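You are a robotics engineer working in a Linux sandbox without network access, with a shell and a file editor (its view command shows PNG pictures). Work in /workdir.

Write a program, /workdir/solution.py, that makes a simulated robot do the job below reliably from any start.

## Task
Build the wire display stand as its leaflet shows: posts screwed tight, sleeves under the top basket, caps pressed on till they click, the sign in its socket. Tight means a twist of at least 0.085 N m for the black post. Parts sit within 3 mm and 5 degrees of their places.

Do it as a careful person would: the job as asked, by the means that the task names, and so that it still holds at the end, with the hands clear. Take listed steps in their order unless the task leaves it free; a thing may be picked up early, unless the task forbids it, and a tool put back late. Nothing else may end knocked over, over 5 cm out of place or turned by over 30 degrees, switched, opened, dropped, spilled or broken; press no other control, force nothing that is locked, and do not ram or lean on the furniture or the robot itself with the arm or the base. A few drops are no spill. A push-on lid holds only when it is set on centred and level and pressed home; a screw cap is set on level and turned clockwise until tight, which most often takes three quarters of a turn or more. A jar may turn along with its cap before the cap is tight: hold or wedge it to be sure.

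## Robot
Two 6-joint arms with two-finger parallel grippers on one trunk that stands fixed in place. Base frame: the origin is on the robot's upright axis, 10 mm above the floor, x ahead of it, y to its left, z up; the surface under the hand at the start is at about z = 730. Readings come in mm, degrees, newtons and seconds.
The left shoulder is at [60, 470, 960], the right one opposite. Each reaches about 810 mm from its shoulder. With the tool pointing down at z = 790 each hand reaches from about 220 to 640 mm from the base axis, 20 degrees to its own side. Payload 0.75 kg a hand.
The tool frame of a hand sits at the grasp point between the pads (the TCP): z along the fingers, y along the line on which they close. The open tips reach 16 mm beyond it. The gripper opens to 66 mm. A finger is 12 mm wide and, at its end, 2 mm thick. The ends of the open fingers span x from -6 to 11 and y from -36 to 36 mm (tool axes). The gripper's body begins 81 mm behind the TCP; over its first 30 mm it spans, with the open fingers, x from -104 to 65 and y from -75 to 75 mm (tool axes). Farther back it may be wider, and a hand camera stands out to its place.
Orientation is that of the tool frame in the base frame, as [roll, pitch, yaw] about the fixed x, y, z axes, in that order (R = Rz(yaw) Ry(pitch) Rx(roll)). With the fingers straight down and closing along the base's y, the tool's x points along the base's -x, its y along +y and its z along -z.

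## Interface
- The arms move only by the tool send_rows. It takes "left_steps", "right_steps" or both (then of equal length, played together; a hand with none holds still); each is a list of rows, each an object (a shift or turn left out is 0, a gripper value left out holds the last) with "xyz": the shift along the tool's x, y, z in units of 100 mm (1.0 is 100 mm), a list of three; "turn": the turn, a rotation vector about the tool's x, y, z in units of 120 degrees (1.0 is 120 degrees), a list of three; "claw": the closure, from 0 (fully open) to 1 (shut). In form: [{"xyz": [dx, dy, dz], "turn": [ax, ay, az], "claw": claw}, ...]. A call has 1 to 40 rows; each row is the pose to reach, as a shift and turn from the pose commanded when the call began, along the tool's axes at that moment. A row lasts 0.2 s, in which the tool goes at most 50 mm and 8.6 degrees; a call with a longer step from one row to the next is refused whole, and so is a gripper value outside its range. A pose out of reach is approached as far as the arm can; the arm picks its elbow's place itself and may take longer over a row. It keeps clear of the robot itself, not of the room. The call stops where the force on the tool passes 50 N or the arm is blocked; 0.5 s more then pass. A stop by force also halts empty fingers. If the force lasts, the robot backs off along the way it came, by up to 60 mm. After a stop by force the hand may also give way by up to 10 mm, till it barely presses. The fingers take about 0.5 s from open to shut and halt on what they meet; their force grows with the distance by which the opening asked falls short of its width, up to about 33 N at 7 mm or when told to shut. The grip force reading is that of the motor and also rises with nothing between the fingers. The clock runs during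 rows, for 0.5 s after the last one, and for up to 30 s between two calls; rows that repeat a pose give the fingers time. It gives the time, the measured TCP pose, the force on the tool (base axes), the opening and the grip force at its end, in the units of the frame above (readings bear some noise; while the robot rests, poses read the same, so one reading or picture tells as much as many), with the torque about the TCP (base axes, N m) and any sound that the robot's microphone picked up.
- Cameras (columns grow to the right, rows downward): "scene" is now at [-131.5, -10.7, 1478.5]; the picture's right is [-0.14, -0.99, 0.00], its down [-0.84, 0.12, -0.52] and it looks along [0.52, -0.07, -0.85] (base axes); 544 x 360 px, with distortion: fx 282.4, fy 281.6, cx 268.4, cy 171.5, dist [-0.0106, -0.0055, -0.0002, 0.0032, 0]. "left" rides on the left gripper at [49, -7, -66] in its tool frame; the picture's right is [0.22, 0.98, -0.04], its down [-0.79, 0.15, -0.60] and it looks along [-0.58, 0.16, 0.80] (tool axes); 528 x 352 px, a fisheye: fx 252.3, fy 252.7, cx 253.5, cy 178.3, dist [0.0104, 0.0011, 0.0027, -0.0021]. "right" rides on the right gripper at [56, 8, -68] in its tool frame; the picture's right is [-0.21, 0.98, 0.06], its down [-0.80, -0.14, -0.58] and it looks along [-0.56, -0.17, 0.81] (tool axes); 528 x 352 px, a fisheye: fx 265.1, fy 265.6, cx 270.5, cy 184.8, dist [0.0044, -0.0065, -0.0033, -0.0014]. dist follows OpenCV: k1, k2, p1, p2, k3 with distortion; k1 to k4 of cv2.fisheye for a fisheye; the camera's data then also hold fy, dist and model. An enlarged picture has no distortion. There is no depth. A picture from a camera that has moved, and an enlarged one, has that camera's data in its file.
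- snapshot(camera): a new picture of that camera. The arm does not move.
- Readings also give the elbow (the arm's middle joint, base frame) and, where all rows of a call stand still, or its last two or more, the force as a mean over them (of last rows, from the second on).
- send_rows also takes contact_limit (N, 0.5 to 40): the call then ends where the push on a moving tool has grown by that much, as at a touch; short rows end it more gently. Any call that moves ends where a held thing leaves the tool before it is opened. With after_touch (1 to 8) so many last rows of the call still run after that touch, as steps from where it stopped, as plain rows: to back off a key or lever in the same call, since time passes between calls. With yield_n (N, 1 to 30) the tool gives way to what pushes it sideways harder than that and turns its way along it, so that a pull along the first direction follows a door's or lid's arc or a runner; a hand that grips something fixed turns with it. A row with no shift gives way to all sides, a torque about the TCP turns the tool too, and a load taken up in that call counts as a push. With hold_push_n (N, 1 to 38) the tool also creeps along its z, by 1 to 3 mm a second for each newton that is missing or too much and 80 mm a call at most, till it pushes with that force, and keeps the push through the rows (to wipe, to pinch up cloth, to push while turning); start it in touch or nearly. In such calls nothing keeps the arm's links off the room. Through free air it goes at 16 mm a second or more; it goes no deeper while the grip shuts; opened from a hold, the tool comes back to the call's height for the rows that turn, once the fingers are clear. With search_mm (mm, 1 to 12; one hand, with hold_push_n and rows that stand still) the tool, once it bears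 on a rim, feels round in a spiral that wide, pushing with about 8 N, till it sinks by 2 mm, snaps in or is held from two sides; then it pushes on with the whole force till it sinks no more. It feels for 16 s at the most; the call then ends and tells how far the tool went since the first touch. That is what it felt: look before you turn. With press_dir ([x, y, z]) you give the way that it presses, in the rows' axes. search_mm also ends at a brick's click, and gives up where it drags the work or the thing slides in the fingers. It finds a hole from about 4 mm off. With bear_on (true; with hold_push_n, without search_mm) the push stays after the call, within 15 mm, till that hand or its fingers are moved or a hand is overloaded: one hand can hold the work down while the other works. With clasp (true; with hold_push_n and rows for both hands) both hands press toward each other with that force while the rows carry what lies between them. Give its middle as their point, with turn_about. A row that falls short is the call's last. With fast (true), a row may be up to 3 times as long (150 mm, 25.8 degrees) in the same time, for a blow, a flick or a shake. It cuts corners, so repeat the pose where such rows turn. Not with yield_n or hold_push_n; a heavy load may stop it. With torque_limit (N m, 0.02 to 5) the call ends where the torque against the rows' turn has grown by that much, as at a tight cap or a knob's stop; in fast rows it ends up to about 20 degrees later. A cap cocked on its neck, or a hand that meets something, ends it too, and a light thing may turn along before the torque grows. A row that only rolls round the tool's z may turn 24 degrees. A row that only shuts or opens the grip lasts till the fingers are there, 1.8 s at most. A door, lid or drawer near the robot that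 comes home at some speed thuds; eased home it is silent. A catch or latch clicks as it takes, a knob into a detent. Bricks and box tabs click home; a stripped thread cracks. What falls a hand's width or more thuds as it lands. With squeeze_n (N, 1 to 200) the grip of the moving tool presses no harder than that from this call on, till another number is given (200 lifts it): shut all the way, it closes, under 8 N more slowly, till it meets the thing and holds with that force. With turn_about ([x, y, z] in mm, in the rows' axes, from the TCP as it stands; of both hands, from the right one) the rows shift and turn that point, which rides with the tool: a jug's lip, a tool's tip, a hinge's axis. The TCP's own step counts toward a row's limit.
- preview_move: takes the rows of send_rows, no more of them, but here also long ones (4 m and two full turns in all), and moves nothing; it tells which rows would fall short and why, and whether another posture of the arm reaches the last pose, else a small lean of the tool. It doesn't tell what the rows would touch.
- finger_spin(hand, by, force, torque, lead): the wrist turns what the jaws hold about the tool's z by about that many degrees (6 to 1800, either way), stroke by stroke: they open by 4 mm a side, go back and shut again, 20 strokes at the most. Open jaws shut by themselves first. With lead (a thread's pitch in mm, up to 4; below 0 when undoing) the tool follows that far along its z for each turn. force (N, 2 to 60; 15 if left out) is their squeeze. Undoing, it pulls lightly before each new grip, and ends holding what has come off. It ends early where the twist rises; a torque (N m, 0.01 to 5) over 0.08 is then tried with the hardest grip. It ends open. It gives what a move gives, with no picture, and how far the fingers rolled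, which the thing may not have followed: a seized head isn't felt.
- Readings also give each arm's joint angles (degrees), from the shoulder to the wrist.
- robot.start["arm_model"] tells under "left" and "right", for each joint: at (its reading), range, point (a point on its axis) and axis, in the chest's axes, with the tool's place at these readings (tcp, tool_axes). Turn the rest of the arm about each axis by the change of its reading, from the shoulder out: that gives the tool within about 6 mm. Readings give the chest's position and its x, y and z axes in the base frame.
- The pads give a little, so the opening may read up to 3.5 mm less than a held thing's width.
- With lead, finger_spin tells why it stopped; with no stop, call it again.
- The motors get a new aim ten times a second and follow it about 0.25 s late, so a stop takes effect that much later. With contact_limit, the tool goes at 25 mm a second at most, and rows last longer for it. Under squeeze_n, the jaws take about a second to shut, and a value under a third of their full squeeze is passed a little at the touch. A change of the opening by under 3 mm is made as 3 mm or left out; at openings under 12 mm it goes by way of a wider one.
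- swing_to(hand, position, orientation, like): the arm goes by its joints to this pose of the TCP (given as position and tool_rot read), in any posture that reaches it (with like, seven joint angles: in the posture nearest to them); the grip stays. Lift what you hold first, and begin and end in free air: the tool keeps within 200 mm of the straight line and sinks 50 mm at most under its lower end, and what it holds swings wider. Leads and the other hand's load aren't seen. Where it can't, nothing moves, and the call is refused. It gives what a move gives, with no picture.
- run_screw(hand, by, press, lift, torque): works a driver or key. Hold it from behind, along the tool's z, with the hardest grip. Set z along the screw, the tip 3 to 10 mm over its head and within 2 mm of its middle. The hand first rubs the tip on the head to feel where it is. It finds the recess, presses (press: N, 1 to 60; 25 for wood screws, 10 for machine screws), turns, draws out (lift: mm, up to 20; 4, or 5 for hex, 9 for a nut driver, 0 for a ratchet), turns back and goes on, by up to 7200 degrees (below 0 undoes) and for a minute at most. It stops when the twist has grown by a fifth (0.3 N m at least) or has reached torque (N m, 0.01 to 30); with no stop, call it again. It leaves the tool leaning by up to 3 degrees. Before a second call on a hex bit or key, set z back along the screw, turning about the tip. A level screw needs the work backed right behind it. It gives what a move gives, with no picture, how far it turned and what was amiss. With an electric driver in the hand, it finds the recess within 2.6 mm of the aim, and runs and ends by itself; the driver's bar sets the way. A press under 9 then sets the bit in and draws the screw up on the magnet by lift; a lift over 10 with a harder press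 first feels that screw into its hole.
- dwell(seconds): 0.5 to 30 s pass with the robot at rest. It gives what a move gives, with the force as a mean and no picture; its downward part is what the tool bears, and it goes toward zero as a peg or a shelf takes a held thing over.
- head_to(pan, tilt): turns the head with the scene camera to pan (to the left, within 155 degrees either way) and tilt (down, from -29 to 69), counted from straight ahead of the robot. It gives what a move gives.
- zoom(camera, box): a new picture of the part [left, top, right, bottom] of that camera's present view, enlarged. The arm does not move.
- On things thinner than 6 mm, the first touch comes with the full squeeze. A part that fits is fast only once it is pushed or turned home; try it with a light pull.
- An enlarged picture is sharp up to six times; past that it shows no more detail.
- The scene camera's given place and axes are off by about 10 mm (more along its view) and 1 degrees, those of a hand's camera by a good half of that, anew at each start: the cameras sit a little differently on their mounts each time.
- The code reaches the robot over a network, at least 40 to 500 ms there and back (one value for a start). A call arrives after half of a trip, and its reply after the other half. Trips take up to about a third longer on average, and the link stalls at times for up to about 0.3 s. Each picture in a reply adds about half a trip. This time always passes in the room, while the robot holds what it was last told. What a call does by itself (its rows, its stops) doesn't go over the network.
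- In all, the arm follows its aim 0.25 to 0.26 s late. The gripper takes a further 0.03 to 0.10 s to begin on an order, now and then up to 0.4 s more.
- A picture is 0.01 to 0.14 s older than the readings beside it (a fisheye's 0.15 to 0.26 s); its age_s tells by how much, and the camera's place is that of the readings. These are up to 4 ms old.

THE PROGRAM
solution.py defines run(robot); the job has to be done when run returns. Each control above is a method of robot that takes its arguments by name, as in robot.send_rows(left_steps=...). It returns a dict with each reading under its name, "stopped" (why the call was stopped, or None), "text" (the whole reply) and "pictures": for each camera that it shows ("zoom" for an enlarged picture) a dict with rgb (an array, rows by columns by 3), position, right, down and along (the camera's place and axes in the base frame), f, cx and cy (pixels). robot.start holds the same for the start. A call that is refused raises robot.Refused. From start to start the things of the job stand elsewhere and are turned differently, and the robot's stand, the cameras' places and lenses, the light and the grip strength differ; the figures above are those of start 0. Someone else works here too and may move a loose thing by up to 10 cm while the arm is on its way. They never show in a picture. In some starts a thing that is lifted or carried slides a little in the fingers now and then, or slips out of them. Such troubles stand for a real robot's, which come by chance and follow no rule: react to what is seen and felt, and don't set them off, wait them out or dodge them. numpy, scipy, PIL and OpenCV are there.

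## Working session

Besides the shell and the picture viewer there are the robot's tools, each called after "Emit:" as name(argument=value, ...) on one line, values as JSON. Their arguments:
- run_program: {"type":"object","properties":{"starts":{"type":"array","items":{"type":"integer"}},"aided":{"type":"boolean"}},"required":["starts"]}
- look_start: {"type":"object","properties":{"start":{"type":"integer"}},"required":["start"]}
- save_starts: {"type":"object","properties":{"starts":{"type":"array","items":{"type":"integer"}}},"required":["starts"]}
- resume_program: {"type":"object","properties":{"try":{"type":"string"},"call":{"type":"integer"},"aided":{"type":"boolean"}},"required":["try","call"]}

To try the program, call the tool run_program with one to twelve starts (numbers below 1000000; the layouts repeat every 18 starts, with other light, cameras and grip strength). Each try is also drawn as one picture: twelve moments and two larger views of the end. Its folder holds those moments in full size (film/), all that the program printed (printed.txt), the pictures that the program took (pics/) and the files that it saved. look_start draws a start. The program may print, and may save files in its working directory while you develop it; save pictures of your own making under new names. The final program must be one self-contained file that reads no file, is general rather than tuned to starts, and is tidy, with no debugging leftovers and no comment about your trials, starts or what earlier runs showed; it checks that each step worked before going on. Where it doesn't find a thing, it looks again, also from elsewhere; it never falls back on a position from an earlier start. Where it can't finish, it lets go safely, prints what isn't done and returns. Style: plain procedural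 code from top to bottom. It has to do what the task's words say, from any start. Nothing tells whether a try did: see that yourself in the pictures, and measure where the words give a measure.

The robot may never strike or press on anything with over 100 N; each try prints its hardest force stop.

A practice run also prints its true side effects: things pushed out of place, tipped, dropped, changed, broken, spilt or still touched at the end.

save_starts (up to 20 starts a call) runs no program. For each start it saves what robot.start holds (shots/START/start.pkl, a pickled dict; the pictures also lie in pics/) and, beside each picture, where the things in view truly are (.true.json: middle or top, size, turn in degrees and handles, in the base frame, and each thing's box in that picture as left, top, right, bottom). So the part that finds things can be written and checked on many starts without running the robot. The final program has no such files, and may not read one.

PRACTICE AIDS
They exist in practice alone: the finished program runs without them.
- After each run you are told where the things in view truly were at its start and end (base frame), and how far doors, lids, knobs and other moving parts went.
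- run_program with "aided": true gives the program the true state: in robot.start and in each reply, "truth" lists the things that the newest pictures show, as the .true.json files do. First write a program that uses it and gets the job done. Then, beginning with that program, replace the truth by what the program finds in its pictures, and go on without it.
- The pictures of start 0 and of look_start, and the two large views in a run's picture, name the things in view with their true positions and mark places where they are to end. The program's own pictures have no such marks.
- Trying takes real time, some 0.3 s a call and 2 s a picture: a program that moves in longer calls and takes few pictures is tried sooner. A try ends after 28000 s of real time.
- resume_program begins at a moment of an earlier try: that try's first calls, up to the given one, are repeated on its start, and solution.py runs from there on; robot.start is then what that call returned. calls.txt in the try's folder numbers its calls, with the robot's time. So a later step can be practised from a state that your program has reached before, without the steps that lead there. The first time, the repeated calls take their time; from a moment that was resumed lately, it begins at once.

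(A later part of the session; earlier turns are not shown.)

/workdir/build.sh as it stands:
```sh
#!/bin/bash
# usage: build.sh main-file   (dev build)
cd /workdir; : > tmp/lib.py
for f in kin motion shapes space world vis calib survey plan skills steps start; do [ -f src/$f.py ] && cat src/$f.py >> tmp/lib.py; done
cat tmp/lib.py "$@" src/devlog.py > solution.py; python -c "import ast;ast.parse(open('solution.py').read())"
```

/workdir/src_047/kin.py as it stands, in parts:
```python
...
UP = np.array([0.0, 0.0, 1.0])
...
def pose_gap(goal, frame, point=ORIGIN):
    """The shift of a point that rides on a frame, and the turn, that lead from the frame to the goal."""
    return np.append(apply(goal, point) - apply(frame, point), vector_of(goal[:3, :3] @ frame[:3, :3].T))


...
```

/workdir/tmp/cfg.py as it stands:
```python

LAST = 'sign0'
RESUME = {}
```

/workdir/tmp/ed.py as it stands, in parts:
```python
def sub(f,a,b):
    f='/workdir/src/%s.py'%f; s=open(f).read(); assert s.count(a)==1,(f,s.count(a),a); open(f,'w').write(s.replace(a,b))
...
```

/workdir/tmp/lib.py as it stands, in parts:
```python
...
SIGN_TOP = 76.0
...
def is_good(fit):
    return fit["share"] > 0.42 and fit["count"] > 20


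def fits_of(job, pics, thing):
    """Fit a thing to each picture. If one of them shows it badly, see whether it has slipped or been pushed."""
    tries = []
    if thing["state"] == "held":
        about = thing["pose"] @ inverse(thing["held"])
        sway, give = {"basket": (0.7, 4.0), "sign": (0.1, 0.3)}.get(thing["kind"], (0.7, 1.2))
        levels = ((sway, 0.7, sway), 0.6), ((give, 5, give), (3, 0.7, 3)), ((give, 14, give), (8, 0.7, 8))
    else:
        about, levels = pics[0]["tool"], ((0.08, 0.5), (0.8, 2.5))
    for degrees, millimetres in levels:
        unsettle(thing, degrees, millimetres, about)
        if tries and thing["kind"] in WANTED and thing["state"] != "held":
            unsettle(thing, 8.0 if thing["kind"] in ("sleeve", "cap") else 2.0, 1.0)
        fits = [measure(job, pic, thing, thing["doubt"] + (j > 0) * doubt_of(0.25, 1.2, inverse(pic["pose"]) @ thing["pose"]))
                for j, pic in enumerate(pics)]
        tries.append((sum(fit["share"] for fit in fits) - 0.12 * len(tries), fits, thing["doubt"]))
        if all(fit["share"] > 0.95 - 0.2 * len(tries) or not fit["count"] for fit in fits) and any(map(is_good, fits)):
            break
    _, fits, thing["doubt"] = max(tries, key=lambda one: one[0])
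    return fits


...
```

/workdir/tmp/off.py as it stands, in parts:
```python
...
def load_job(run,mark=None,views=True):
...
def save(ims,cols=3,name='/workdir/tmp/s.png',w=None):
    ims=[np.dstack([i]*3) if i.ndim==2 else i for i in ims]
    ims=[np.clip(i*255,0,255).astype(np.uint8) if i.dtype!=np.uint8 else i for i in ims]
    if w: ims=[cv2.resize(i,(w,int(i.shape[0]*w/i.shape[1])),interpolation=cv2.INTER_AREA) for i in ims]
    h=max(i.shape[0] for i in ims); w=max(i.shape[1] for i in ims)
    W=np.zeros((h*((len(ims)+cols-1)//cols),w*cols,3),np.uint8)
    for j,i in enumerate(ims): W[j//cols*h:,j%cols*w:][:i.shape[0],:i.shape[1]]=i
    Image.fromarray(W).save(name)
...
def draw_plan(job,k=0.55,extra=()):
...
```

```bash
cd /workdir && cat src/survey.py src/start.py src/world.py
```

```text
# ---------------------------------------------------------------- finding the parts

CELL = 3.0
PLAN = np.stack(np.meshgrid(np.arange(240, 870, CELL), np.arange(-620, 620, CELL), indexing="ij"), -1)
BLUE, GREY, RED, DARK = range(4)
BOARD_TOP = 4.0
HOLDER_TOP = 33.0


def colour_masks(pic):
    if "masks" not in pic:
        red, green, blue = np.moveaxis(np.log(tints(pic)), -1, 0)
        pic["masks"] = np.uint8(255) * np.stack([(np.abs(red - blue) < 0.13) & (np.abs(green) < 0.5),
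                                 (red - blue > 0.16) & (red - blue < 0.58) & (green > -0.45),
                                 is_red(tints(pic), 0.4), green < -0.8], -1)
    return pic["masks"]


def plan_view(job, views, height, in_front=(), aslant=False):
    """For each cell of the plan at this height, the share of the views that show each colour there."""
    points = np.insert(PLAN, 2, job["table"] + height, axis=-1).astype(np.float32)
    total, weights = 0.0, 0.0
    for pic in views:
        pixels, sight = pixels_of(pic, points), pic["pose"][:3, 3] - points
        past_side_table = apply(inverse(job["corner"]), points + sight * (160 - height) / sight[..., 2:])[..., 1] > -20
        weight = (sample(covered_by(job, pic, in_front), pixels, 255) == 0) * past_side_table * (300 / length(sight)) ** 2
        weight *= 2 * unit(sight)[..., 0] ** 2 if aslant else 1
        total, weights = total + sample(colour_masks(pic), pixels) * weight[..., None], weights + weight
    return (total / 255 / (weights[..., None] + 0.2)).astype(np.float32)


def on_plan(layer, points):
    return sample(layer.astype(np.float32), (points[..., 1::-1] - PLAN[0, 0, ::-1]) / CELL, 0)


def blurred(layer, radius):
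    kernel = disc(radius / CELL).astype(np.float32)
    return cv2.filter2D(layer.astype(np.float32), -1, kernel / kernel.sum())


def patches(mask):
    labels, count = ndimage.label(mask)
    return sorted((labels == label + 1 for label in range(count)), key=np.sum, reverse=True)


def peaks(score, least, apart):
    """The places where a score is highest, best first."""
    found, score = [], score * (PLAN[..., 0] < 790)
    while score.max() > least and len(found) < 8:
        gaps = length(PLAN - PLAN[np.unravel_index(score.argmax(), score.shape)])
        weight = np.maximum(score - 0.7 * score.max(), 0) * (gaps < 10)
        found.append(np.tensordot(weight, PLAN, 2) / weight.sum())
        PEAKS.append(round(float(score.max()), 2))  #dev
        score = score * (gaps > apart)
    return found
PEAKS = []  #dev


def map_table(job, views):
    """Find the blue top, and its corner at the front on the right."""
    blue = ndimage.binary_opening(plan_view(job, views, 0)[..., BLUE] > 0.4)
    cells = PLAN[blue & patches(ndimage.binary_dilation(blue, iterations=2))[0]]
    hull = cv2.convexHull(cells.astype(np.float32))[:, 0]
    turns = rot_z(np.arange(-10, 10.1, 0.25))[:, :2, :2]
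    turn = turns[np.argmax(((hull - cells.mean(0)) @ turns).min(1) @ [2, 1])]
    job["corner"] = pose(rot_z(yaw_of(turn)), np.append(turn @ (hull @ turn).min(0), 0))


def inland(job):
    """How far each cell of the plan lies from the table's front and right edges."""
    return ((PLAN - job["corner"][:2, 3]) @ job["corner"][:2, :2]).min(-1)


def find_bars(job, layer, half, beside, least):
    """Frames on the table whose x axes run along narrow bars in a layer, with nothing at the given distances beside them."""
    cells, yaws = PLAN[layer > max(1.5 * least, np.sort(layer, axis=None)[-700])], np.arange(-180, 0, 3.0)
    if not len(cells):
        return []
    frames = pose(rot_z(yaws), np.insert(cells, 2, job["table"], axis=1)[:, None])
    along, *aside = (on_plan(layer, apply(frames, grid(np.linspace(-half, half, 16), ys, (0,)) * job["scale"])).mean(-1)
                     for ys in ((-1.5, 1.5), -np.array(beside), beside))
    score = along - 1.5 * np.maximum(*aside)
    found = []
    while score.max() > least and len(found) < 5:
        PEAKS.append(round(float(score.max()), 2))  #dev
        found.append(frames[np.unravel_index(score.argmax(), score.shape)])
        score[length(cells - found[-1][:2, 3]) < 70] = 0
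    return found


def find_signs(job, views):
    band = plan_view(job, views, BOARD_TOP + (BAND_FOOT + SIGN_TOP) / 2 * job["scale"], aslant=True)[..., RED]
    large = ndimage.binary_opening(plan_view(job, views, 10)[..., RED] > 0.3, disc(15 / CELL))
    band *= (inland(job) > -30) & (blurred(large, 60) < 0.01)
    return [shift(BOARD_TOP * UP) @ frame for frame in find_bars(job, band, 45, (14, 22), 0.1)]


def find_lying_posts(job, views):
    dark = blurred(plan_view(job, views, 10)[..., DARK], 4) * (inland(job) > 0)
    return [frame @ pose(rot_y(89.0), np.array([-POST_LENGTH / 2, 0, 8]) * job["scale"]) for frame in find_bars(job, dark, 72, (17, 24), 0.15)]


def find_posts(job, views):
    dark = [plan_view(job, views, BOARD_TOP + height * job["scale"])[..., DARK] for height in (RING_TOP, POST_LENGTH - 5)]
    score = blurred(np.minimum(*dark), 4) - 0.7 * blurred(dark[1], 24) - blurred(plan_view(job, views, HOLDER_TOP)[..., BLUE], 18)
    return [shift([*place, job["table"] + BOARD_TOP]) for place in peaks(score * (inland(job) > 15), 0.25, 35)]


def find_small_parts(job, views, kind):
    colour, height = {"cap": (RED, 10), "sleeve": (GREY, 11)}[kind]
    layer = plan_view(job, views, height, in_state(things_of(job, "sign"), "loose"))
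    blob = blurred(layer[..., colour], 10)
    ring = on_plan(blurred(layer[..., colour], 5), PLAN + circle(27, 0)[:24, None, None, :2])
    surround = 1.5 * ndimage.grey_opening(blob, footprint=disc(24 / CELL)) + np.minimum(ring[:12], ring[12:]).max(0) + ring.mean(0)
    score = blob - surround / 2 - blurred(layer[..., BLUE], 7)
    return [shift([*place, job["table"] + BOARD_TOP / 2]) for place in peaks(score * (inland(job) > -8), 0.22, 24)]


def likeness(job, views, thing):
    """How well a supposed thing's outline shows in the nearest pictures, and where they put it."""
    middle = outer_points(job, thing).mean(0)
    views = sorted(views, key=lambda pic: length(pic["pose"][:3, 3] - middle) + 4.0 * sample(pic["hidden"], pixels_of(pic, middle), 255))
    fits = [measure(job, pic, thing, doubt_of(2, (3, 3, 1.5))) for pic in views[:5]]
    shares = np.array([fit["share"] * (fit["count"] > 8) for fit in fits])
    best = np.argsort(shares)[-3:]
    return shares[best].mean(), pose(thing["pose"][:3, :3], np.median([fits[i]["pose"][:3, 3] for i in best], axis=0))


def find_kind(job, views, kind, known, ruled_out):
    """Likeness and pose of the things of one kind that the views show, the surest first."""
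    if kind in ("sleeve", "cap"):
        frames = find_small_parts(job, views, kind)
    else:
        frames = {"sign": find_signs, "post": find_posts}[kind](job, views)
    if kind == "post" and job["begun"]:
        frames += find_lying_posts(job, views)
    checked = [likeness(job, views, {"kind": kind, "pose": frame, "state": "loose"}) for frame in known + frames]
    note(job, "found", kind, PEAKS, np.array([one[0] for one in checked]))  #dev
    PEAKS.clear()  #dev
    found = [(0.0, frame) for frame in ruled_out]
    for rank in sorted(range(len(checked)), key=lambda rank: 0.03 * max(rank - len(known), -2) - checked[rank][0]):
        share, frame = checked[rank]
        if share > (0.15 if job["begun"] else 0.3) and all(length(frame[:2, 3] - other[:2, 3]) > 18 for _, other in found):
            found.append((share, frame))
    return found[len(ruled_out):]


def map_fixtures(job, views):
    """Make obstacles of all else on the table: the posts' holder, the board with the sign's blocks, the leaflet.

    Once the work has begun, the known ones are only followed to where they may have been pushed.
    """
    taken = (plan_view(job, views, 0)[..., BLUE] < 0.08) & (inland(job) > 0)
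    seen = []
    for patch in patches(ndimage.binary_opening(taken, disc(20 / CELL))):
        centre, size, yaw = cv2.minAreaRect(PLAN[patch].astype(np.float32))
        frame = pose(rot_z(yaw + 90 * (size[0] > size[1])), [*centre, job["table"]])
        riders = {thing["kind"]: thing for thing in in_state(job["things"], "loose") if on_plan(patch, thing["pose"][:3, 3]) > 0.5}
        top = HOLDER_TOP if "post" in riders else BOARD_TOP if "sign" in riders else 120 if centre[0] > 720 else 70
        seen.append({"pose": frame, "state": "loose", "boxes": [(np.eye(4), np.sort(size) / 2 + CELL * (top != HOLDER_TOP), top)]})
        if top == BOARD_TOP and not job["begun"]:
            job["board"] = seen[-1]
            job["board"]["boxes"].append((inverse(frame) @ riders["sign"]["pose"], (32, 11), 17))
    if not job["begun"]:
        job["fixtures"] = seen
    for fixture in job["fixtures"]:
        for other in seen:
            gap = pose_gap(other["pose"], fixture["pose"])
            if 8 < length(gap[:2]) + abs(wrap(gap[5], 180)) < 140 and np.abs(other["boxes"][0][1] - fixture["boxes"][0][1]).max() < 11:
                fixture["pose"] = shift(gap[:3]) @ fixture["pose"] @ pose(rot_z(wrap(gap[5], 180)))
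                note(job, "fixture moved", fixture["boxes"][0][1:], gap)  #dev


def look_over(job, places, cameras):
    """Take a whole picture of each place on the table, with the nearer hand and from a new side."""
    views = []
    for hand in ("right", "left"):
        park(job, OTHER[hand])
        set_grip(job, hand, FULL_OPENING)
        for place in places:
            if (place[1] > job["middle"]) == (hand == "left"):
                cameras.append(face(job, hand, np.append(place, job["table"]), avoid=cameras[len(views)::len(places)]))
                views.append(take_picture(job, hand))
    return views


def places_to_see(job):
    edge, middle = job["corner"][1, 3], job["middle"]
    return np.vstack([grid((350, 520, 680), (edge + 60, edge + 200)), grid((420, 600), (middle + 150, middle + 260))])


def read_views(job, views, ruled_out):
    """Give the loose and the lost parts the places at which the views show them."""
    for kind in WANTED:
        parts = in_state(things_of(job, kind), "loose") + in_state(things_of(job, kind), "lost")
        known = [part["pose"] for part in in_state(parts, "loose")]
        built_in = [part["pose"] for part in in_state(things_of(job, kind), "placed", "seated", "fitted")]
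        for part in parts:
            part["state"] = "lost"
        for part, (share, frame) in zip(parts, find_kind(job, views, kind, known, built_in + ruled_out.get(kind, [])) if parts else ()):
            part.update(pose=frame, state="loose", doubt=doubt_of(0.3, 1.0), likeness=share)
    map_fixtures(job, views)


def survey(job):
    """Find all the parts, and the side of the basket on which its socket sits."""
    job["middle"] = job["base"]["pose"][1, 3]
    views, cameras = [locate_camera(job, pic) for pic in job["views"]], []
    map_table(job, views)
    places = places_to_see(job)
    for _ in range(3):
        views += look_over(job, places, cameras)
        map_table(job, views)
        read_views(job, views, {})
        if not in_state(job["things"], "lost") and any(fixture is job.get("board") for fixture in job["fixtures"]):
            break
    else:
        raise Trouble("not all the parts are to be seen")
    sides = job["basket"]["pose"] @ pose(rot_z(np.array([0.0, 180.0])))
    dark = blurred(plan_view(job, views, 20)[..., DARK], 4)
    darkness = on_plan(dark, apply(sides, (SOCKET + grid((-8, 0, 8), (2,), (0,))) * job["scale"])).mean(-1)
    note(job, "socket", darkness)  #dev
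    job["basket"]["pose"] = sides[np.argmax(darkness)]
    job.update(surveyed=True, begun=True, views=[])


# ---------------------------------------------------------------- the whole job

ATTEMPTS = 6
STEPS = [("find how the arms and cameras stand", calibrate, ()), ("find the parts", survey, ()),
         ("check the parts", check_parts, ()), ("choose the work place", make_room, ()), ("lay the basket aside", park_basket, ()),
         ("free the parts behind the sign", uncover_parts, ()), ("bring the base to the work place", slide_base, ()),
         ("lay out the small parts", lay_out_parts, ())]
STEPS += [("fit %s %d" % (kind, count + 1) if kind in ROUND else "fit the " + kind, fit_part, (kind, corner))
          for kind in ("post", "sleeve", "basket", "cap", "sign") for count, corner in enumerate(CORNER_ORDER[:WANTED.get(kind, 1)])]


def new_job(robot):
    """All that is known of the arms and the things. A thing is lost, loose, held, parked, placed, seated or fitted."""
    kinds = ["base", "basket"] + [kind for kind, count in WANTED.items() for _ in range(count)]
    things = [{"kind": kind, "pose": np.eye(4), "doubt": doubt_of(0.3, 1.0), "corner": None,
               "state": "lost" if kind in WANTED else "loose"} for kind in kinds]
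    job = {"robot": robot, "things": things, "base": things[0], "basket": things[1], "at hand": things[0], "fixtures": [],
           "views": [], "surveyed": False, "begun": False, "corner": shift([290.0, -200.0, 0.0]),
           "board shift": ORIGIN, "attempt": 0, "chance": np.random.default_rng(4), "unsure": []}
    for hand in HANDS:
        job[hand] = {"way": np.zeros(6), "sag": np.zeros(6), "friction": np.zeros(6), "load": None, "asked": FULL_OPENING}
    note_readings(job, robot.start)
    for hand in HANDS:
        pic = robot.start["pictures"][hand]
        axes = Rotation.from_matrix(np.array([pic["right"], pic["down"], pic["along"]]).T).as_matrix()
        job[hand].update(lens=pic, told_mount=inverse(job[hand]["read"]) @ pose(axes, pic["position"]), aim=job[hand]["q"])
    unknowns = np.zeros(len(FIRST_DOUBT))
    unknowns[[FIRST_UNKNOWN["scale"], FIRST_UNKNOWN["table"]]] = 0.96, 738.0
    use_unknowns(job, unknowns)
    return job


def succeeds(job, action, *details):
    """Do something, and say what went wrong if it cannot be done."""
    try:
        action(job, *details)
        return True
    except (Trouble, job["robot"].Refused, ValueError) as trouble:
        print("Setback: %s." % trouble)
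        trace(job)  #dev
        return False


def carry_out(job, steps):
    """Take the steps in turn, each again after a setback. Returns those that are left undone."""
    for number, (text, step, details) in enumerate(steps):
        for attempt in range(ATTEMPTS):
            job["attempt"] = attempt
            if (not attempt or succeeds(job, recover)) and succeeds(job, step, *details):
                mark(job, NAMES[[one[0] for one in STEPS].index(text)])  #dev
                break
        else:
            succeeds(job, draw_back)
            succeeds(job, empty_hands)
            return steps[number:]
    return []


def run(robot):
    job = new_job(robot)
    undone = carry_out(job, STEPS)
    for _ in range(3):
        if succeeds(job, draw_back):
            break
    for doubt in job["unsure"]:
        print("Not sure: %s." % doubt)
    print("Not done: %s." % "; ".join(text for text, _, _ in undone) if undone else "The stand is built.")


def thing_balls(job, kind):
    """Balls that cover a thing, in its own frame."""
    if kind in ("base", "basket"):
        balls = grid(np.linspace(-110, 110, 9), np.linspace(-60, 60, 5), (12,), (14,))
        if kind == "base":
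            balls = np.vstack([balls + [0, 0, SHELF_HEIGHT, 0], balls - [0, 0, 4, 3], np.insert(CORNERS + 57 * UP, 3, 11.0, axis=1)])
    elif kind == "sign":
        balls = np.vstack([grid(np.linspace(-42, 42, 6), (0,), (38, 53, 68), (8,)), grid((-5, 5), (0,), (6, 18), (6,))])
    else:
        balls = {"post": grid((0,), (0,), np.linspace(9, 141, 11), (9.5,)), "cap": np.array([[0, 0, 8, 12.0]]),
                 "sleeve": np.array([[0, 0, 9, 15.0], [0, 0, 17, 12.0]])}[kind]
    return balls * job["scale"]


def box_in(frame, centre, half, rounding, bottom, top):
    """A prism given in a frame that stands about upright."""
    middle = apply(frame, [*centre[:2], (bottom + top) / 2])
    return prism(middle, yaw_of(frame), half, rounding, frame[2, 3] + bottom, frame[2, 3] + top)


# Front and left side from the table's corner, bottom and top: the side table's slab and frame, and what stands on it.
SIDE_TABLE = ((-50, -10, 130, 162), (-20, -40, -700, 162), (180, -40, 0, 210), (180, -80, 0, 700), (70, -260, 0, 300),
              (40, 130, 490, 700))


def room_prisms(job):
    """The table, the robot's bench, the leaflet, and the higher table with its lamp beyond the table's right edge."""
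    corner = shift(UP * job["table"]) @ job["corner"]
    return [prism((600, 0), 0, (2000, 2000), 0, 0, job["table"]),
            prism((-100, 0), 0, (310, 2000), 0, 0, 840),
            prism((1290, 0), 0, (500, 2000), 0, 0, job["table"] + 300),
            *(box_in(corner, (front + 500, left - 500), (500, 500), 0, bottom, top) for front, left, bottom, top in SIDE_TABLE)]


def thing_prisms(job, kind, frame):
    """Prisms that cover a thing, and the room under the basket, where a hand would be caught."""
    if tilt_of(frame) > 20:
        return [prism(ball, 0, (0, 0), ball[3], ball[2] - ball[3], ball[2] + ball[3])
                for ball in placed_balls(frame, thing_balls(job, kind))]
    boxes = {"base": [(0, 0, 112, 62, 0, SHELF_HEIGHT, SHELF_HEIGHT + 24)] + [(x, y, 0, 0, 13, 0, STUD_TOP) for x, y, _ in CORNERS],
             "basket": [(0, 0, 112, 62, 0, -120, 24), (0, 66, 14, 6, 0, 0, 26)] + [(x, y, 0, 0, 14, -120, 24) for x, y, _ in CORNERS],
             "sign": [(0, 0, 50, 2 + 0.4 * tilt_of(frame), 0, PLATE_FOOT, SIGN_TOP), (0, 0, TONGUE, 2, 0, 0, PLATE_FOOT)],
             "post": [(0, 0, 0, 0, 10, 0, POST_LENGTH)], "sleeve": [(0, 0, 0, 0, 13, 0, 26)], "cap": [(0, 0, 0, 0, 11, 0, 16)]}
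    return [box_in(frame, box[:2], box[2:4], *box[4:]) for box in np.array(boxes[kind]) * job["scale"]]


def fixture_prisms(fixture):
    return [box_in(fixture["pose"] @ frame, (0, 0), half, 0, -BOARD_TOP, top) for frame, half, top in fixture["boxes"]]


def obstacles(job, ignore=()):
    """All that stands in the arms' way. Till the table has been surveyed, the arms keep high above it."""
    prisms = room_prisms(job) + [prism((740, 0), 0, (500, 2000), 0, 0, job["table"] + 165)] * (not job["surveyed"])
    for thing in job["fixtures"] + job["things"]:
        if thing["state"] not in ("held", "lost") and not any(thing is other for other in ignore):
            prisms += fixture_prisms(thing) if "boxes" in thing else thing_prisms(job, thing["kind"], thing["pose"])
    return prisms
```

```bash
cd /workdir && sed -n '/^def outer_points/,$p' src/vis.py | head -150; grep -n '^def ' src/vis.py
```

```text
9:def middle_pixel(pic):
13:def project(pic, points):
25:def rays(pic, pixels):
37:def pixels_of(pic, points):
41:def sample(image, pixels, outside=None):
51:def disc(radius):
55:def hidden_pixels(pic, mount):
69:def locate_camera(job, pic):
81:def take_picture(job, hand, points=None, least=45):
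100:def tints(pic):
112:def is_red(colours, least):
119:def moved(frame, rods):
123:def circle_axes(rods):
129:def silhouette(pic, shape, frame, fine=1):
147:def outline(pic, rods):
178:def contour_pixels(pic, points, tangents, normals):
187:def visible_outline(pic, shape, frame, hidden):
209:def find_edges(pic, image, points, tangents, normals, reach, contrast=0.03):
230:def fit_shape(pic, image, shape, frame, doubt, reaches, hidden=None, start=None):
267:def motion_in(frame):
273:def doubt_of(degrees, millimetres, frame=np.eye(4)):
278:def paint_share(pic, points, colour, hidden):
286:def search_shape(pic, image, shape, paint, colour, frame, doubt, hidden):
313:def search_level(pic, rods, frame, reach, swing, hidden):
335:def covered_by(job, pic, things):
343:def measure(job, pic, thing, doubt):
```

```bash
cd /workdir && cat src/shapes.py; cat tmp/off.py
```

```text
# ---------------------------------------------------------------- the kit's shapes, at full size

WANTED = {"sign": 1, "post": 4, "sleeve": 4, "cap": 4}
ROUND = ("post", "sleeve", "cap")
CORNERS = np.array([[110.0, 60.0, 0.0], [-110.0, 60.0, 0.0], [-110.0, -60.0, 0.0], [110.0, -60.0, 0.0]])
SHELF_HEIGHT = 17.7
WIRE_PITCH = 18.5
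STUD_FOOT = 58.0
STUD_TOP = 67.0
POST_LENGTH = 150.0
RING_TOP = 98.0
FLANGE = 3.1
SLEEVE_TOP = 26.0
CAP_TOP = 16.0
TONGUE = 10.0
PLATE_FOOT = 26.0
BAND_FOOT = 57.6
SIGN_TOP = 76.0
SOCKET = np.array([0.0, 67.6, 23.6])


def rod(start, end, radius, end_radius=None):
    return [*start, *end, radius, radius if end_radius is None else end_radius]


def lathe(profile, places=(ORIGIN,)):
    """Upright rods from (bottom, top, bottom radius, top radius) rows."""
    return [rod((x, y, z0), (x, y, z1), r0, r1) for x, y, _ in places for z0, z1, r0, r1 in profile]


def wire_shelf(z):
    rods = [rod((x, -60, z + 4.3), (x, 60, z + 4.3), 1.2) for x in WIRE_PITCH * np.arange(-4, 5)]
    heights = (z + 1.95, z + 21.7)
    xs, ys = np.linspace(-96.6, 96.6, 9), np.linspace(-46.6, 46.6, 5)
    for s in (1, -1):
        for h in heights:
            rods += [rod((-97, 60 * s, h), (97, 60 * s, h), 1.8), rod((110 * s, -47, h), (110 * s, 47, h), 1.8)]
        rods.append(rod((-110, 30 * s, z + 1.8), (110, 30 * s, z + 1.8), 1.8))
        rods += [rod((xs[k], 60 * s, heights[k % 2]), (xs[k + 1], 60 * s, heights[1 - k % 2]), 1.3) for k in range(8)]
        rods += [rod((110 * s, ys[k], heights[k % 2]), (110 * s, ys[k + 1], heights[1 - k % 2]), 1.3) for k in range(4)]
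    return rods


SHAPES = {
    "base": lathe([(0, 4.4, 11, 11), (4.4, 16.8, 7.6, 7.6), (16.8, 41.6, 13.4, 13.4), (41.6, STUD_FOOT, 7.8, 7.8)], CORNERS)
    + wire_shelf(SHELF_HEIGHT),
    "basket": lathe([(0, 24.1, 14, 14)], CORNERS) + wire_shelf(0.0),
    "post": lathe([(0, RING_TOP - 1.4, 7.94, 7.94), (RING_TOP - 1.4, RING_TOP, 10.18, 10.18),
                   (RING_TOP, POST_LENGTH - 0.9, 7.94, 7.94), (POST_LENGTH - 0.9, POST_LENGTH, 7.94, 6.94)]),
    "sleeve": lathe([(0, FLANGE, 13.9, 13.9), (FLANGE, SLEEVE_TOP, 11, 10.14)]),
    "cap": lathe([(0, 12.9, 10.8, 10.8), (12.9, CAP_TOP, 10.8, 8)]),
}


def circle(radius, z):
    return rot_z(np.arange(0, 361, 15.0)) @ [radius, 0, z]


def box_edges(low, high):
    """The twelve edges of a box, each with the ways that the faces on both sides of it look."""
    middle, half = np.add(low, high) / 2, np.subtract(high, low) / 2
    return [(middle + half * (one * first + other * second + np.outer((-1, 1), along)), one * first, other * second)
            for along, first, second in (np.roll(np.eye(3), k, axis=0) for k in range(3)) for one, other in grid((-1, 1), (-1, 1))]


PLATE = box_edges((-50, -1.9, PLATE_FOOT), (50, 1.9, SIGN_TOP))
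BAND = [(grid((-49.6, 49.6), (2 * side,), (BAND_FOOT, SIGN_TOP - 0.4))[[0, 1, 3, 2, 0]], [0, side, 0], ORIGIN) for side in (1, -1)]

# Lines of points that show where just one of the two faces beside them looks toward the camera.
LINES = {"post": [(circle(6.94, POST_LENGTH), UP, ORIGIN)],
         "sleeve": [(circle(8.42, SLEEVE_TOP), UP, ORIGIN), (circle(8.42, 0), -UP, ORIGIN)],
         "cap": [(circle(8, CAP_TOP), UP, ORIGIN), (circle(8.2, 0), -UP, ORIGIN)],
         "plate": [edge for edge in PLATE if edge[0][:, 2].max() == SIGN_TOP],
         "ridge": [(grid((-50, 50), (-2.7, 2.7), (SIGN_TOP,)), UP, ORIGIN)],
         "sign": PLATE + BAND + box_edges((-TONGUE, -1.9, 0), (TONGUE, 1.9, PLATE_FOOT))}
# Points that are red, and the way that their face looks.
PAINT = {"cap": [(circle(5, 16), UP)],
         "sign": [(grid(np.linspace(-47, 47, 20), (2 * side,), (59.3, 73.7)), [0, side, 0]) for side in (1, -1)]}
WHITE_EDGE = grid(np.linspace(-47, 47, 20), (-1.1, 1.1), (SIGN_TOP,))


def rods_of(job, kind):
    return np.array(SHAPES.get(kind, [])).reshape(-1, 8) * job["scale"]


def shape_of(job, kind):
    return rods_of(job, kind), [(line * job["scale"], np.array(faces)) for line, *faces in LINES.get(kind, [])]


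def things_of(job, *kinds):
    return [thing for thing in job["things"] if thing["kind"] in kinds]


def in_state(things, *states):
    return [thing for thing in things if thing["state"] in states]


def points_along(rods, spacing):
    """Points on the rods' axes, with the radius there and the length that each stands for."""
    points = []
    for one in rods:
        span = length(one[3:6] - one[:3])
        count = int(np.ceil(span / spacing))
        points += [[*(one[:3] + t * (one[3:6] - one[:3])), one[6], span / count] for t in (np.arange(count) + 0.5) / count]
    return np.array(points)


def outer_points(job, thing):
    """The corners of a box round a thing."""
    balls = thing_balls(job, thing["kind"])
    return apply(thing["pose"], grid(*zip((balls[:, :3] - balls[:, 3:]).min(0), (balls[:, :3] + balls[:, 3:]).max(0))))
import os; os.environ['OMP_NUM_THREADS']='1'
import sys,pickle,zlib,glob,time,json
sys.path.insert(0,'/workdir')
import devtools, lib
from lib import *
from PIL import Image
np.set_printoptions(suppress=True,linewidth=200,precision=2,legacy='1.25')
lib.note=lambda job,*a: print(*['%.2f'%w if isinstance(w,(float,np.floating)) else w for w in a]) if job.get('verbose',1) else None
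def load_job(run,mark=None,views=True):
    d=glob.glob(f'/workdir/runs/{run}')[0]
    ex=pickle.load(open(d+'/extra.pkl','rb'))
    n,blob=ex['marks'][mark or list(ex['marks'])[-1]]
    job=pickle.loads(zlib.decompress(blob)); job['views']=[]; job['n']=n
    for h in HANDS: job[h]['lens']['rgb']=np.zeros(job[h]['lens']['shape'],np.uint8)
    log,files=devtools.load(run)
    job['log']=log; job['ex']=ex
    def pic(k):
        p=dict(ex['pics'][k]); p.setdefault('other arm',np.zeros((0,4))); p['rgb']=devtools.rgb(files[k]); return locate_camera(job,p)
    job['pic']=pic
    if views: job['views']=[pic(k) for k,p in ex['pics'].items() if p.get('model')=='fisheye' and k<=n]
    return job
def truths(job,upto=None):
    out=[]
    for n,name,kw,r in job['log']:
        if upto and n>upto: break
        for t in r.get('truth') or []:
            if 'centre' in t and not any(o['name']==t['name'] and np.allclose(o['centre'],t['centre'],atol=3) for o in out): out.append(t)
    return out
def save(ims,cols=3,name='/workdir/tmp/s.png',w=None):
    ims=[np.dstack([i]*3) if i.ndim==2 else i for i in ims]
    ims=[np.clip(i*255,0,255).astype(np.uint8) if i.dtype!=np.uint8 else i for i in ims]
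    if w: ims=[cv2.resize(i,(w,int(i.shape[0]*w/i.shape[1])),interpolation=cv2.INTER_AREA) for i in ims]
    h=max(i.shape[0] for i in ims); w=max(i.shape[1] for i in ims)
    W=np.zeros((h*((len(ims)+cols-1)//cols),w*cols,3),np.uint8)
    for j,i in enumerate(ims): W[j//cols*h:,j%cols*w:][:i.shape[0],:i.shape[1]]=i
    Image.fromarray(W).save(name)
def overlay(p,last=None):
    im=p['rgb'].copy()
    for px,good,sw in p.get('dbg',[])[-(last or 99):]:
        for q,g in zip(px,good): cv2.circle(im,(int(q[0]*8),int(q[1]*8)),8,(0,255,0) if g else (255,0,255),-1,shift=3)
    cv2.putText(im,'%d %s'%(p['n'],p['hand'][0]),(4,20),0,0.7,(255,255,0),2)
    return im
NAMES={'base':'stand base','basket':'top basket','sign':'price sign','post':'black post','sleeve':'tapered sleeve','cap':'post cap'}
def check(job,T):
    o={}
    for t in job['things']:
        c=np.array([u['centre'][:2] for u in T if u['name']==NAMES[t['kind']]]); d=t['pose'][:2,3]-c; o.setdefault(t['kind'],[]).append(d[np.argmin(length(d))])
    return ' '.join('%s%s'%(k,np.round(length(np.array(v))).astype(int)) for k,v in o.items())
def draw_plan(job,k=0.55,extra=()):
    W,H=int(1200*k),int(540*k); im=np.full((H,W,3),255,np.uint8)
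    px=lambda p:(int((660-p[1])*k),int((790-p[0])*k))
    for sy in (470,-470): cv2.circle(im,px((60,sy)),int(568*k),(0,200,0),1)
    cv2.polylines(im,[np.array([px(apply(job['corner'],p)) for p in ([600,0,0],[0,0,0],[0,1200,0])])],False,(0,0,255),1)
    def dp(p,col):
        cx,cy,c,s,hx,hy,r,b,t=p
        if hx==0: cv2.circle(im,px((cx,cy)),int(r*k),col,-1)
        else: cv2.polylines(im,[np.array([px((cx+c*hx*a-s*hy*b,cy+s*hx*a+c*hy*b)) for a,b in ((1,1),(1,-1),(-1,-1),(-1,1))])],True,col,1)
    for p in [q for f in job['fixtures'] for q in fixture_prisms(f)]: dp(p,(220,140,0))
    for t in job['things']:
        for p in thing_prisms(job,t['kind'],t['pose']): dp(p,{'cap':(255,0,0),'sleeve':(150,150,150),'sign':(255,0,0),'basket':(200,0,200)}.get(t['kind'],(0,0,0)))
    for kind,fr,col in extra:
        for p in thing_prisms(job,kind,fr): dp(p,col)
    cv2.rectangle(im,(0,0),(W-1,H-1),(0,0,0),1)
    return im

def state_at(job,n):
    """arms' readings as at call n"""
    for k,name,kw,r in job['log']:
        if n-12<=k<=n and 'left_position' in r: note_readings(job,r)
def truth_at(job,n,w):
    return [ts for k,_,_,r in job['log'] if k<=n for ts in [[t for t in r.get('truth') or [] if w in t['name']]] if ts][-1]
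lib.mark=lambda *a:None
```

```bash
cd /workdir && sed -n '/^def fit_shape/,$p' src/vis.py
```

```text
def fit_shape(pic, image, shape, frame, doubt, reaches, hidden=None, start=None):
    """Move a shape from its expected pose (frame, in the camera's) till its contours lie on the image's edges.

    doubt is the covariance of that pose: turns, then shifts, in the shape's own axes. Returns the pose
    found, what the picture alone tells of it (an inverse covariance), and how many points found their edge.
    """
    expected, frame = frame, frame if start is None else start
    trust = np.linalg.inv(doubt)
    blur = max(0.5, pic["f"] / length(frame[:3, 3]) * 0.12)
    for turn, reach in enumerate(reaches):
        if turn in (0, len(reaches) - 2):
            points, tangents, normals = visible_outline(pic, shape, frame, pic["hidden"] if hidden is None else hidden)
            if len(points) < 10:
                return {"pose": expected, "told": np.zeros((6, 6)), "share": 0.0, "count": 0}
            local = apply(inverse(frame), points), tangents @ frame[:3, :3], normals @ frame[:3, :3]
        planes, found = find_edges(pic, image, apply(frame, local[0]), local[1] @ frame[:3, :3].T,
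                                   local[2] @ frame[:3, :3].T, max(reach, 3 * blur))
        swell = 0.0
        for spread in np.maximum(reach * np.array([0.7, 0.4, 0.25]), blur):
            error = np.sum(planes * apply(frame, local[0]), axis=1) + swell
            weight = found / (1 + (error / spread) ** 2) ** 2 / (1 + 4 * spread ** 2)
            turned = planes @ frame[:3, :3]
            slopes = np.hstack([np.radians(np.cross(local[0], turned)), turned, np.ones((len(error), 1))])
            told, pull = slopes.T @ (slopes * weight[:, None]), slopes.T @ (weight * error)
            told[6, 6] += 2.0 / blur ** 2
            change = inverse(expected) @ frame
            pull += np.append(trust @ np.append(vector_of(change[:3, :3]), change[:3, 3]), 2.0 / blur ** 2 * swell)
            step = -np.linalg.solve(told + np.pad(trust, (0, 1)), pull)
            frame = frame @ pose(rot_of(step[:3]), step[3:6])
            swell += step[6]
    good = found * (np.abs(np.sum(planes * apply(frame, local[0]), axis=1) + swell) < 1.6 * blur)
    pic.setdefault("dbg", []).append((project(pic, apply(frame, local[0])), good > 0, swell))  #dev
    pic["close"] = np.mean(found * np.exp(-((np.sum(planes * apply(frame, local[0]), axis=1) + swell) / 0.9) ** 2))  #dev
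    return {"pose": frame, "told": told[:6, :6] - np.outer(told[:6, 6], told[6, :6]) / told[6, 6],
            "share": good.mean(), "count": good.sum()}


def motion_in(frame):
    """The matrix that carries a small turn and shift over into the axes of the given frame."""
    back = frame[:3, :3].T
    return np.block([[back, np.zeros((3, 3))], [back @ np.radians(np.cross(np.eye(3), frame[:3, 3])).T, back]])


def doubt_of(degrees, millimetres, frame=np.eye(4)):
    """Covariance of a thing's pose from turns and shifts of the axes in which it has the given frame."""
    return motion_in(frame) * np.append(np.broadcast_to(degrees, 3), np.broadcast_to(millimetres, 3)) ** 2.0 @ motion_in(frame).T


def paint_share(pic, points, colour, hidden):
    """The share of these points, in the camera's frame, that show white, or red or pink; those that are hidden count half."""
    pixels = project(pic, points)
    colours = sample(tints(pic), pixels)
    shown = is_red(colours, 0.3) if colour == "red" else np.clip(colours[..., 1] - 0.9, 0, 1)
    return np.where(sample(hidden, pixels, 255) < 100, shown, 0.5).mean(-1)


def search_shape(pic, image, shape, paint, colour, frame, doubt, hidden):
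    """Among poses that the doubt allows, the one whose contours lie best on edges and whose paint best on its colour."""
    chance = np.random.default_rng(3)
    points, _, normals = visible_outline(pic, shape, frame, hidden if image.ndim == 2 else np.zeros_like(hidden))
    if len(points) < 10:
        return frame
    some = chance.permutation(len(points))[:160]
    gain = pic["f"] / np.median(length(points))
    points, normals = apply(inverse(frame), points[some]), normals[some] @ frame[:3, :3]
    slopes = np.hstack([np.radians(np.cross(points, normals)), normals])
    spread = np.sqrt(np.mean(np.sum(slopes @ doubt * slopes, axis=1)))
    root, best = np.linalg.cholesky(doubt), np.zeros((20, 6))
    for width in 1.2 * 0.5 ** np.arange(max(1, np.log2(spread / 0.12))):
        gap = np.clip(0.35 * width * spread, 1.5 / gain, 2.5 + 1.5 / gain)
        smooth = cv2.GaussianBlur(image, (0, 0), 0.6 * gap * gain)
        draws = np.vstack([best, np.repeat(best, 30, axis=0) + width * chance.normal(size=(600, 6))])
        frames = frame @ pose(rot_of((draws @ root.T)[:, :3]), (draws @ root.T)[:, 3:])
        outer, inner = (project(pic, apply(frames, points + side * gap * normals)) for side in (1, -1))
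        rise = sample(smooth, outer) - sample(smooth, inner)
        strength = np.tanh((length(rise) if rise.ndim == 3 else 2 * rise) / 0.6)
        scores = np.where(sample(hidden, inner, 255) < 100, strength, 0.2).mean(-1) - 0.004 * np.sum(draws ** 2, axis=1)
        if len(paint):
            scores += 0.7 * paint_share(pic, apply(frames, paint), colour, hidden)
        best = draws[np.argsort(-scores)[:20]]
    return frames[np.argmax(scores)]


def search_level(pic, rods, frame, reach, swing, hidden):
    """The pose in a frame's plane, within a reach and a swing of it, that best lays a shelf's level wires on dark lines."""
    level, size, turns = rods[rods[:, 2] == rods[:, 5]], 135 + reach, np.arange(-swing, swing + 0.1, 0.75)
    cells = grid(*[np.arange(-size, size + 1)] * 2).reshape(2 * size + 1, -1, 2)
    image = np.where(hidden, np.nan, tints(pic).max(-1))
    scores = np.zeros((len(turns), 2 * reach + 1, 2 * reach + 1), np.float32)
    for height in np.unique(level[:, 2]):
        plan = sample(image, project(pic, apply(frame, np.insert(cells, 2, height, axis=-1))), np.nan)
        for score, turn in zip(scores, turns):
            turned = cv2.warpAffine(plan, cv2.getRotationMatrix2D((size, size), -turn, 1.0), plan.shape)
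            for axis in (0, 1):
                wires = level[(level[:, 2] == height) & (level[:, axis] != level[:, 3 + axis])]
                if len(wires):
                    dark = sum(np.tanh(np.nan_to_num(np.roll(turned, side, 1 - axis) - turned) / 0.2) for side in (3, -3))
                    sums = np.cumsum(dark, axis)
                    for sign, ends in ((-1, wires[:, :2]), (1, wires[:, 3:5])):
                        for i, j in np.round(ends).astype(int) + size - reach:
                            score += sign * sums[i:i + 2 * reach + 1, j:j + 2 * reach + 1]
    turn, x, y = np.unravel_index(scores.argmax(), scores.shape)
    return frame @ pose(rot_z(turns[turn])) @ shift([x - reach, y - reach, 0])


def covered_by(job, pic, things):
    """Mask of the pixels that the hand's fingers or these things take up."""
    mask = np.zeros_like(pic["hidden"])
    for thing in things:
        mask |= silhouette(pic, shape_of(job, thing["kind"]), inverse(pic["pose"]) @ thing["pose"])
    return pic["hidden"] | cv2.dilate(mask, disc(2 + pic["f"] / 250))


def measure(job, pic, thing, doubt):
    """Fit a thing to a picture near where it is thought to be, leaving out what stands in front of it.

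    The base is fitted together with the black parts that are fast on it.
    """
    def distance(one):
        return length(outer_points(job, one).mean(0) - pic["pose"][:3, 3]) - 100 * (one["state"] == "held")

    rods, lines = shape_of(job, thing["kind"])
    joined = [part for part in things_of(job, "post", "basket") if part["state"] == "fitted" and thing is job["base"]]
    for part in joined:
        rods = np.vstack([rods, moved(inverse(thing["pose"]) @ part["pose"], rods_of(job, part["kind"]))])
    in_front = [other for other in things_of(job, "basket", *WANTED) if not any(other is one for one in joined + [thing])
                and other["state"] != "lost" and distance(other) < distance(thing) + 150 * (thing["kind"] not in WANTED)]
    hidden = covered_by(job, pic, in_front)
    image = tints(pic) if thing["kind"] in WANTED else tints(pic).max(-1)
    frame = inverse(pic["pose"]) @ thing["pose"]
    paint = np.reshape([points * job["scale"] for points, face in PAINT.get(thing["kind"], [])
                        if frame[:3, :3] @ face @ unit(apply(frame, points.mean(0))) < -0.25], (-1, 3))
    edge_on = thing["kind"] == "sign" and not len(paint)
    if edge_on:
        (rods, lines), paint = shape_of(job, "plate"), WHITE_EDGE * job["scale"]
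        hidden &= ~silhouette(pic, shape_of(job, "ridge"), frame) if job[pic["hand"]]["load"] is thing else 255
    starts = [search_shape(pic, image, (rods, lines), paint, "white" if edge_on else "red", frame, doubt, hidden)]
    if thing["kind"] not in WANTED:
        starts.append(frame)
        if doubt[3, 3] > 12 and (thing is job["base"] or thing["state"] != "fitted"):
            starts.append(search_level(pic, rods_of(job, thing["kind"]), starts[0], 30, 6, hidden))
    fits = [fit_shape(pic, image, (rods, lines), frame, doubt, (6, 4, 2.5, 1.5, 1.5), hidden, start) for start in starts]
    fit = fits[np.argmax([fit["share"] - handicap for fit, handicap in zip(fits, (0.0, 0.02, 0.05))])]
    if thing["kind"] == "sign" and not edge_on and paint_share(pic, apply(fit["pose"], paint), "red", hidden) < 0.5:
        fit["share"] = 0.0
    return dict(fit, pose=pic["pose"] @ fit["pose"], sure=not edge_on)
```

```bash
cd /workdir && grep -n -B14 -A6 'TROUBLE' runs/049_start178/notes.txt | head -70; cat mk.py
```

```text
625-1419 MARK has-sign0
626-1421   fit 1421 sign 0.98 47 [0.04 0.13 0.42] [ -1.81  -2.11 -20.96]
627-1429   fit 1428 sign 0.78 75 [ 0.08 -0.82  0.  ] [ 0.25  0.6  -2.62]
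628-1429   fit 1428 basket 0.74 153 [-0.08 -0.15 -0.08] [-1.14  0.44 -0.58]
629-1429   fit 1429 sign 0.75 60 [0.86 0.49 0.14] [ 3.76  1.4  22.43]
630-1429   fit 1429 basket 0.84 767 [-0.23  0.18  0.04] [-0.42 -0.32 -0.55]
631-1433   fit 1432 sign 0.51 43 [ 0.06  0.03 -0.  ] [ 0.03 -0.19 -0.01]
632-1433   fit 1432 basket 0.76 240 [ 0.01 -0.07 -0.01] [-0.05  0.55  0.28]
633-1433   fit 1433 sign 0.36 50 [ 0.18 -0.09  0.07] [-0.12  0.88  1.93]
634-1433   fit 1433 basket 0.84 784 [-0.05 -0.13  0.09] [ 1.14 -0.58  1.12]
635-1433   fit 1432 sign 0.51 43 [ 0.02 -0.03  0.  ] [ 0.07  0.01 -0.  ]
636-1433   fit 1432 basket 0.82 257 [-0.   -0.08 -0.01] [0.06 0.14 0.18]
637-1433   fit 1433 sign 0.38 54 [ 0.19 -0.15  0.08] [-0.14  0.93  2.05]
638-1433   fit 1433 basket 0.84 785 [-0.06 -0.11  0.06] [ 1.19 -1.05  0.9 ]
639:1433 TROUBLE fit_part > insert > sinks > see <run_path>.Trouble: the sign or the stand is not to be seen where it should be
640-1445 shelf base 0.66 [ 0.39 -0.11 -0.21  0.28 -0.22  0.11]
641-1446   fit 1446 base 0.60 935 [ 0.15 -0.17 -0.19] [-0.09 -0.28  1.01]
642:1446 TROUBLE fit_part > pass_on <run_path>.Trouble: the sign cannot be handed over
643-1453 shelf base 0.86 [ 0.09 -0.15 -0.08  0.18  0.02  0.08]
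644-1454   fit 1454 base 0.87 1176 [-0.05  0.18  0.19] [ 0.17 -0.67  1.03]
645:1454 TROUBLE fit_part > pass_on <run_path>.Trouble: the sign cannot be handed over
646-1461 shelf base 0.85 [ 0.33 -0.   -0.35 -0.19 -0.21 -0.28]
647-1462   fit 1462 base 0.86 927 [ 0.04 -0.03 -0.05] [ 0.19 -1.1   0.96]
648:1462 TROUBLE fit_part > pass_on <run_path>.Trouble: the sign cannot be handed over
649-1469 shelf base 0.85 [ 0.77 -0.28 -0.12  0.05 -0.07  0.07]
650-1470   fit 1470 base 0.86 1202 [-0.04  0.22  0.24] [ 0.17 -0.7   1.11]
651:1470 TROUBLE fit_part > pass_on <run_path>.Trouble: the sign cannot be handed over
652-1477 shelf base 0.84 [-0.13  0.05 -0.26 -0.18 -0.04 -0.15]
653-1478   fit 1478 base 0.86 1185 [-0.05  0.2   0.19] [ 0.13 -0.53  0.9 ]
654:1478 TROUBLE fit_part > pass_on <run_path>.Trouble: the sign cannot be handed over
655-1482   fit 1482 sign 0.31 33 [-0.01 -0.05  0.01] [ 0.02 -0.03  0.02]
656-1486   fit 1486 sign 0.32 33 [-0.01 -0.01  0.  ] [-0.02 -0.02  0.02]
657-1492   fit 1492 sign 0.02 2 [ 0.49 -0.    0.56] [-0.   -4.23  0.03]
"""mk.py LAST [run:mark ...]  -> builds solution.py (dev) and prints the resume arguments"""
import sys,pickle,base64,subprocess,re
last=sys.argv[1]; R={}
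for a in sys.argv[2:]:
    run,m=a.split(':'); n,blob=pickle.load(open(f'runs/{run}/extra.pkl','rb'))['marks'][m]
    log=pickle.load(open(f'runs/{run}/log.pkl','rb')); r=[x[3] for x in log if x[0]<=n and 'left_position' in x[3]][-1]
    total=max(int(l.split()[0].rstrip('.:')) for l in open(f'runs/{run}/calls.txt') if re.match(r'\s*\d+',l))
    import zlib; j=pickle.loads(zlib.decompress(blob)); j.pop('inland',0); blob=zlib.compress(pickle.dumps(j))
    R[(r['t'],*r['left_position'],*r['right_position'])]=(m,base64.b64encode(blob).decode())
    print(run,'call',total-sum(x[0]>n and 'refused' not in x[3] for x in log))
open('tmp/cfg.py','w').write('\nLAST = %r\nRESUME = %r\n'%(last,R))
subprocess.run(['./build.sh','tmp/cfg.py','exp/main.py']+['exp/x.py']*(last=='x'))
```

```bash
cd /workdir && cp -r src src_049 && cd tmp && cat > e1.py <<'EOF'
from ed import *
sub('skills','''                for j, pic in enumerate(pics)]
        tries.append(''','''                for j, pic in enumerate(pics)]
        known = ([fit["pose"] for fit in fits if fit["sure"] and is_good(fit)] + [thing["pose"]])[0]
        for fit in fits:
            fit["share"] *= fit["sure"] or abs(pose_gap(fit["pose"], known, SIGN_TOP * UP)[:3] @ known[:3, 2]) < 8
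        tries.append(''')
EOF
python e1.py; cd .. && ./build.sh && cd tmp && sed -n '/^def pose_gap/,/^def /p' ../src/kin.py; cat > v1.py <<'EOF'
from off import *
job=load_job('049_start170',None,False)
print(list(job['ex']['marks']))
print(open('/workdir/runs/049_start170/notes.txt').read()[-2500:])
save([draw_plan(job,1.0)],1)
EOF
python v1.py
```

```text
def pose_gap(goal, frame, point=ORIGIN):
    """The shift of a point that rides on a frame, and the turn, that lead from the frame to the goal."""
    return np.append(apply(goal, point) - apply(frame, point), vector_of(goal[:3, :3] @ frame[:3, :3].T))


# ---------------------------------------------------------------- the arms' build

HANDS = ("left", "right")
OTHER = {"left": "right", "right": "left"}
SIDE = {"left": -1.0, "right": 1.0}
SHOULDER = {"left": np.array([60.0, 470.0, 960.0]), "right": np.array([60.0, -470.0, 960.0])}
UPPER_ARM = np.array([59.55, 0.0, 300.0])
FOREARM = 300.0
HAND_LENGTH = 199.7
JOINT_LOW = np.array([-168.0, -98.0, 22.0, -165.0, -96.0, -165.0])
JOINT_HIGH = np.array([168.0, 69.0, 170.0, 165.0, 118.0, 165.0])
TOOL_IN_LINK = rot_y(90.0)
FULL_OPENING = 66.0


def chain(hand, q):
['cal', 'survey', 'check']
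post [0.68] [461.76 153.24 746.22] 0.38
292   fit 288 post 0.69 237 [-0.41  0.02 -0.01] [-0.31 -0.34  0.01]
292   fit 292 post 0.63 277 [-0.   -0.   -0.04] [ 0.01  0.   -0.01]
292 TROUBLE make_room <run_path>.Trouble: there is no place for the base where the hands reach all its corners
299 shelf base 0.90 [ 0.62  0.52  0.27 -0.   -0.07  0.06]
300   fit 300 base 0.87 1203 [ 0.12 -0.12 -0.05] [ 0.27 -0.19  0.3 ]
304 shelf basket 0.92 [ 0.15  0.03  0.18 -0.02 -0.04  0.03]
305   fit 305 basket 0.92 1136 [ 0.01 -0.06 -0.04] [ 0.03 -0.05  0.15]
315 identify post [0.71] [460.73 152.73 746.29] 0.06
315   fit 312 post 0.79 344 [ 0.21 -0.08 -0.13] [ 0.5   0.22 -0.15]
315   fit 315 post 0.59 173 [-0.02 -0.    0.03] [-0.    0.    0.03]
315 TROUBLE make_room <run_path>.Trouble: there is no place for the base where the hands reach all its corners
321 shelf base 0.89 [ 0.12  0.16 -0.11  0.01  0.03  0.  ]
322   fit 322 base 0.88 1394 [ 0.09 -0.09 -0.04] [0.2  0.08 0.16]
326 shelf basket 0.92 [-0.18 -0.7  -0.07 -0.04 -0.01 -0.04]
327   fit 327 basket 0.90 1127 [-0.08  0.02  0.01] [ 0.05 -0.02  0.09]
336 identify post [0.71] [461.34 152.72 746.85] 0.06
336   fit 333 post 0.65 262 [ 0.05 -0.08  0.01] [-0.52  0.29 -0.63]
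336   fit 336 post 0.73 241 [-0.01  0.    0.03] [0.01 0.04 0.12]
336 TROUBLE make_room <run_path>.Trouble: there is no place for the base where the hands reach all its corners
343 shelf base 0.93 [ 0.12  0.5   0.56 -0.02 -0.04  0.1 ]
344   fit 344 base 0.85 1258 [ 0.12 -0.1  -0.06] [ 0.1  -0.24  0.7 ]
348 shelf basket 0.94 [ 0.1  -0.06  0.54  0.06  0.09 -0.1 ]
349   fit 349 basket 0.79 1203 [0.03 0.01 0.  ] [-0.26  0.31 -0.26]
358 identify post [0.71] [461.04 152.9  746.31] 0.15
358   fit 355 post 0.72 242 [-0.18 -0.21  0.02] [0.18 0.3  0.06]
358   fit 358 post 0.66 263 [0.01 0.   0.01] [-0.01  0.02  0.02]
358 TROUBLE make_room <run_path>.Trouble: there is no place for the base where the hands reach all its corners
364 shelf base 0.91 [-0.04 -0.27  0.11  0.04  0.01 -0.02]
365   fit 365 base 0.84 1255 [ 0.08 -0.07 -0.07] [ 0.14 -0.24  0.65]
370 shelf basket 0.90 [-0.38 -0.06 -0.76  0.04 -0.02  0.1 ]
371   fit 371 basket 0.86 1121 [ 0.03 -0.05 -0.04] [0.02 0.15 0.15]
381 identify post [0.7] [461.31 153.2  745.8 ] 0.27
381   fit 378 post 0.67 222 [-0.1   0.1   0.04] [-0.23  0.01 -0.28]
381   fit 381 post 0.69 293 [-0.01  0.   -0.03] [-0.01 -0.02  0.01]
381 TROUBLE make_room <run_path>.Trouble: there is no place for the base where the hands reach all its corners
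```

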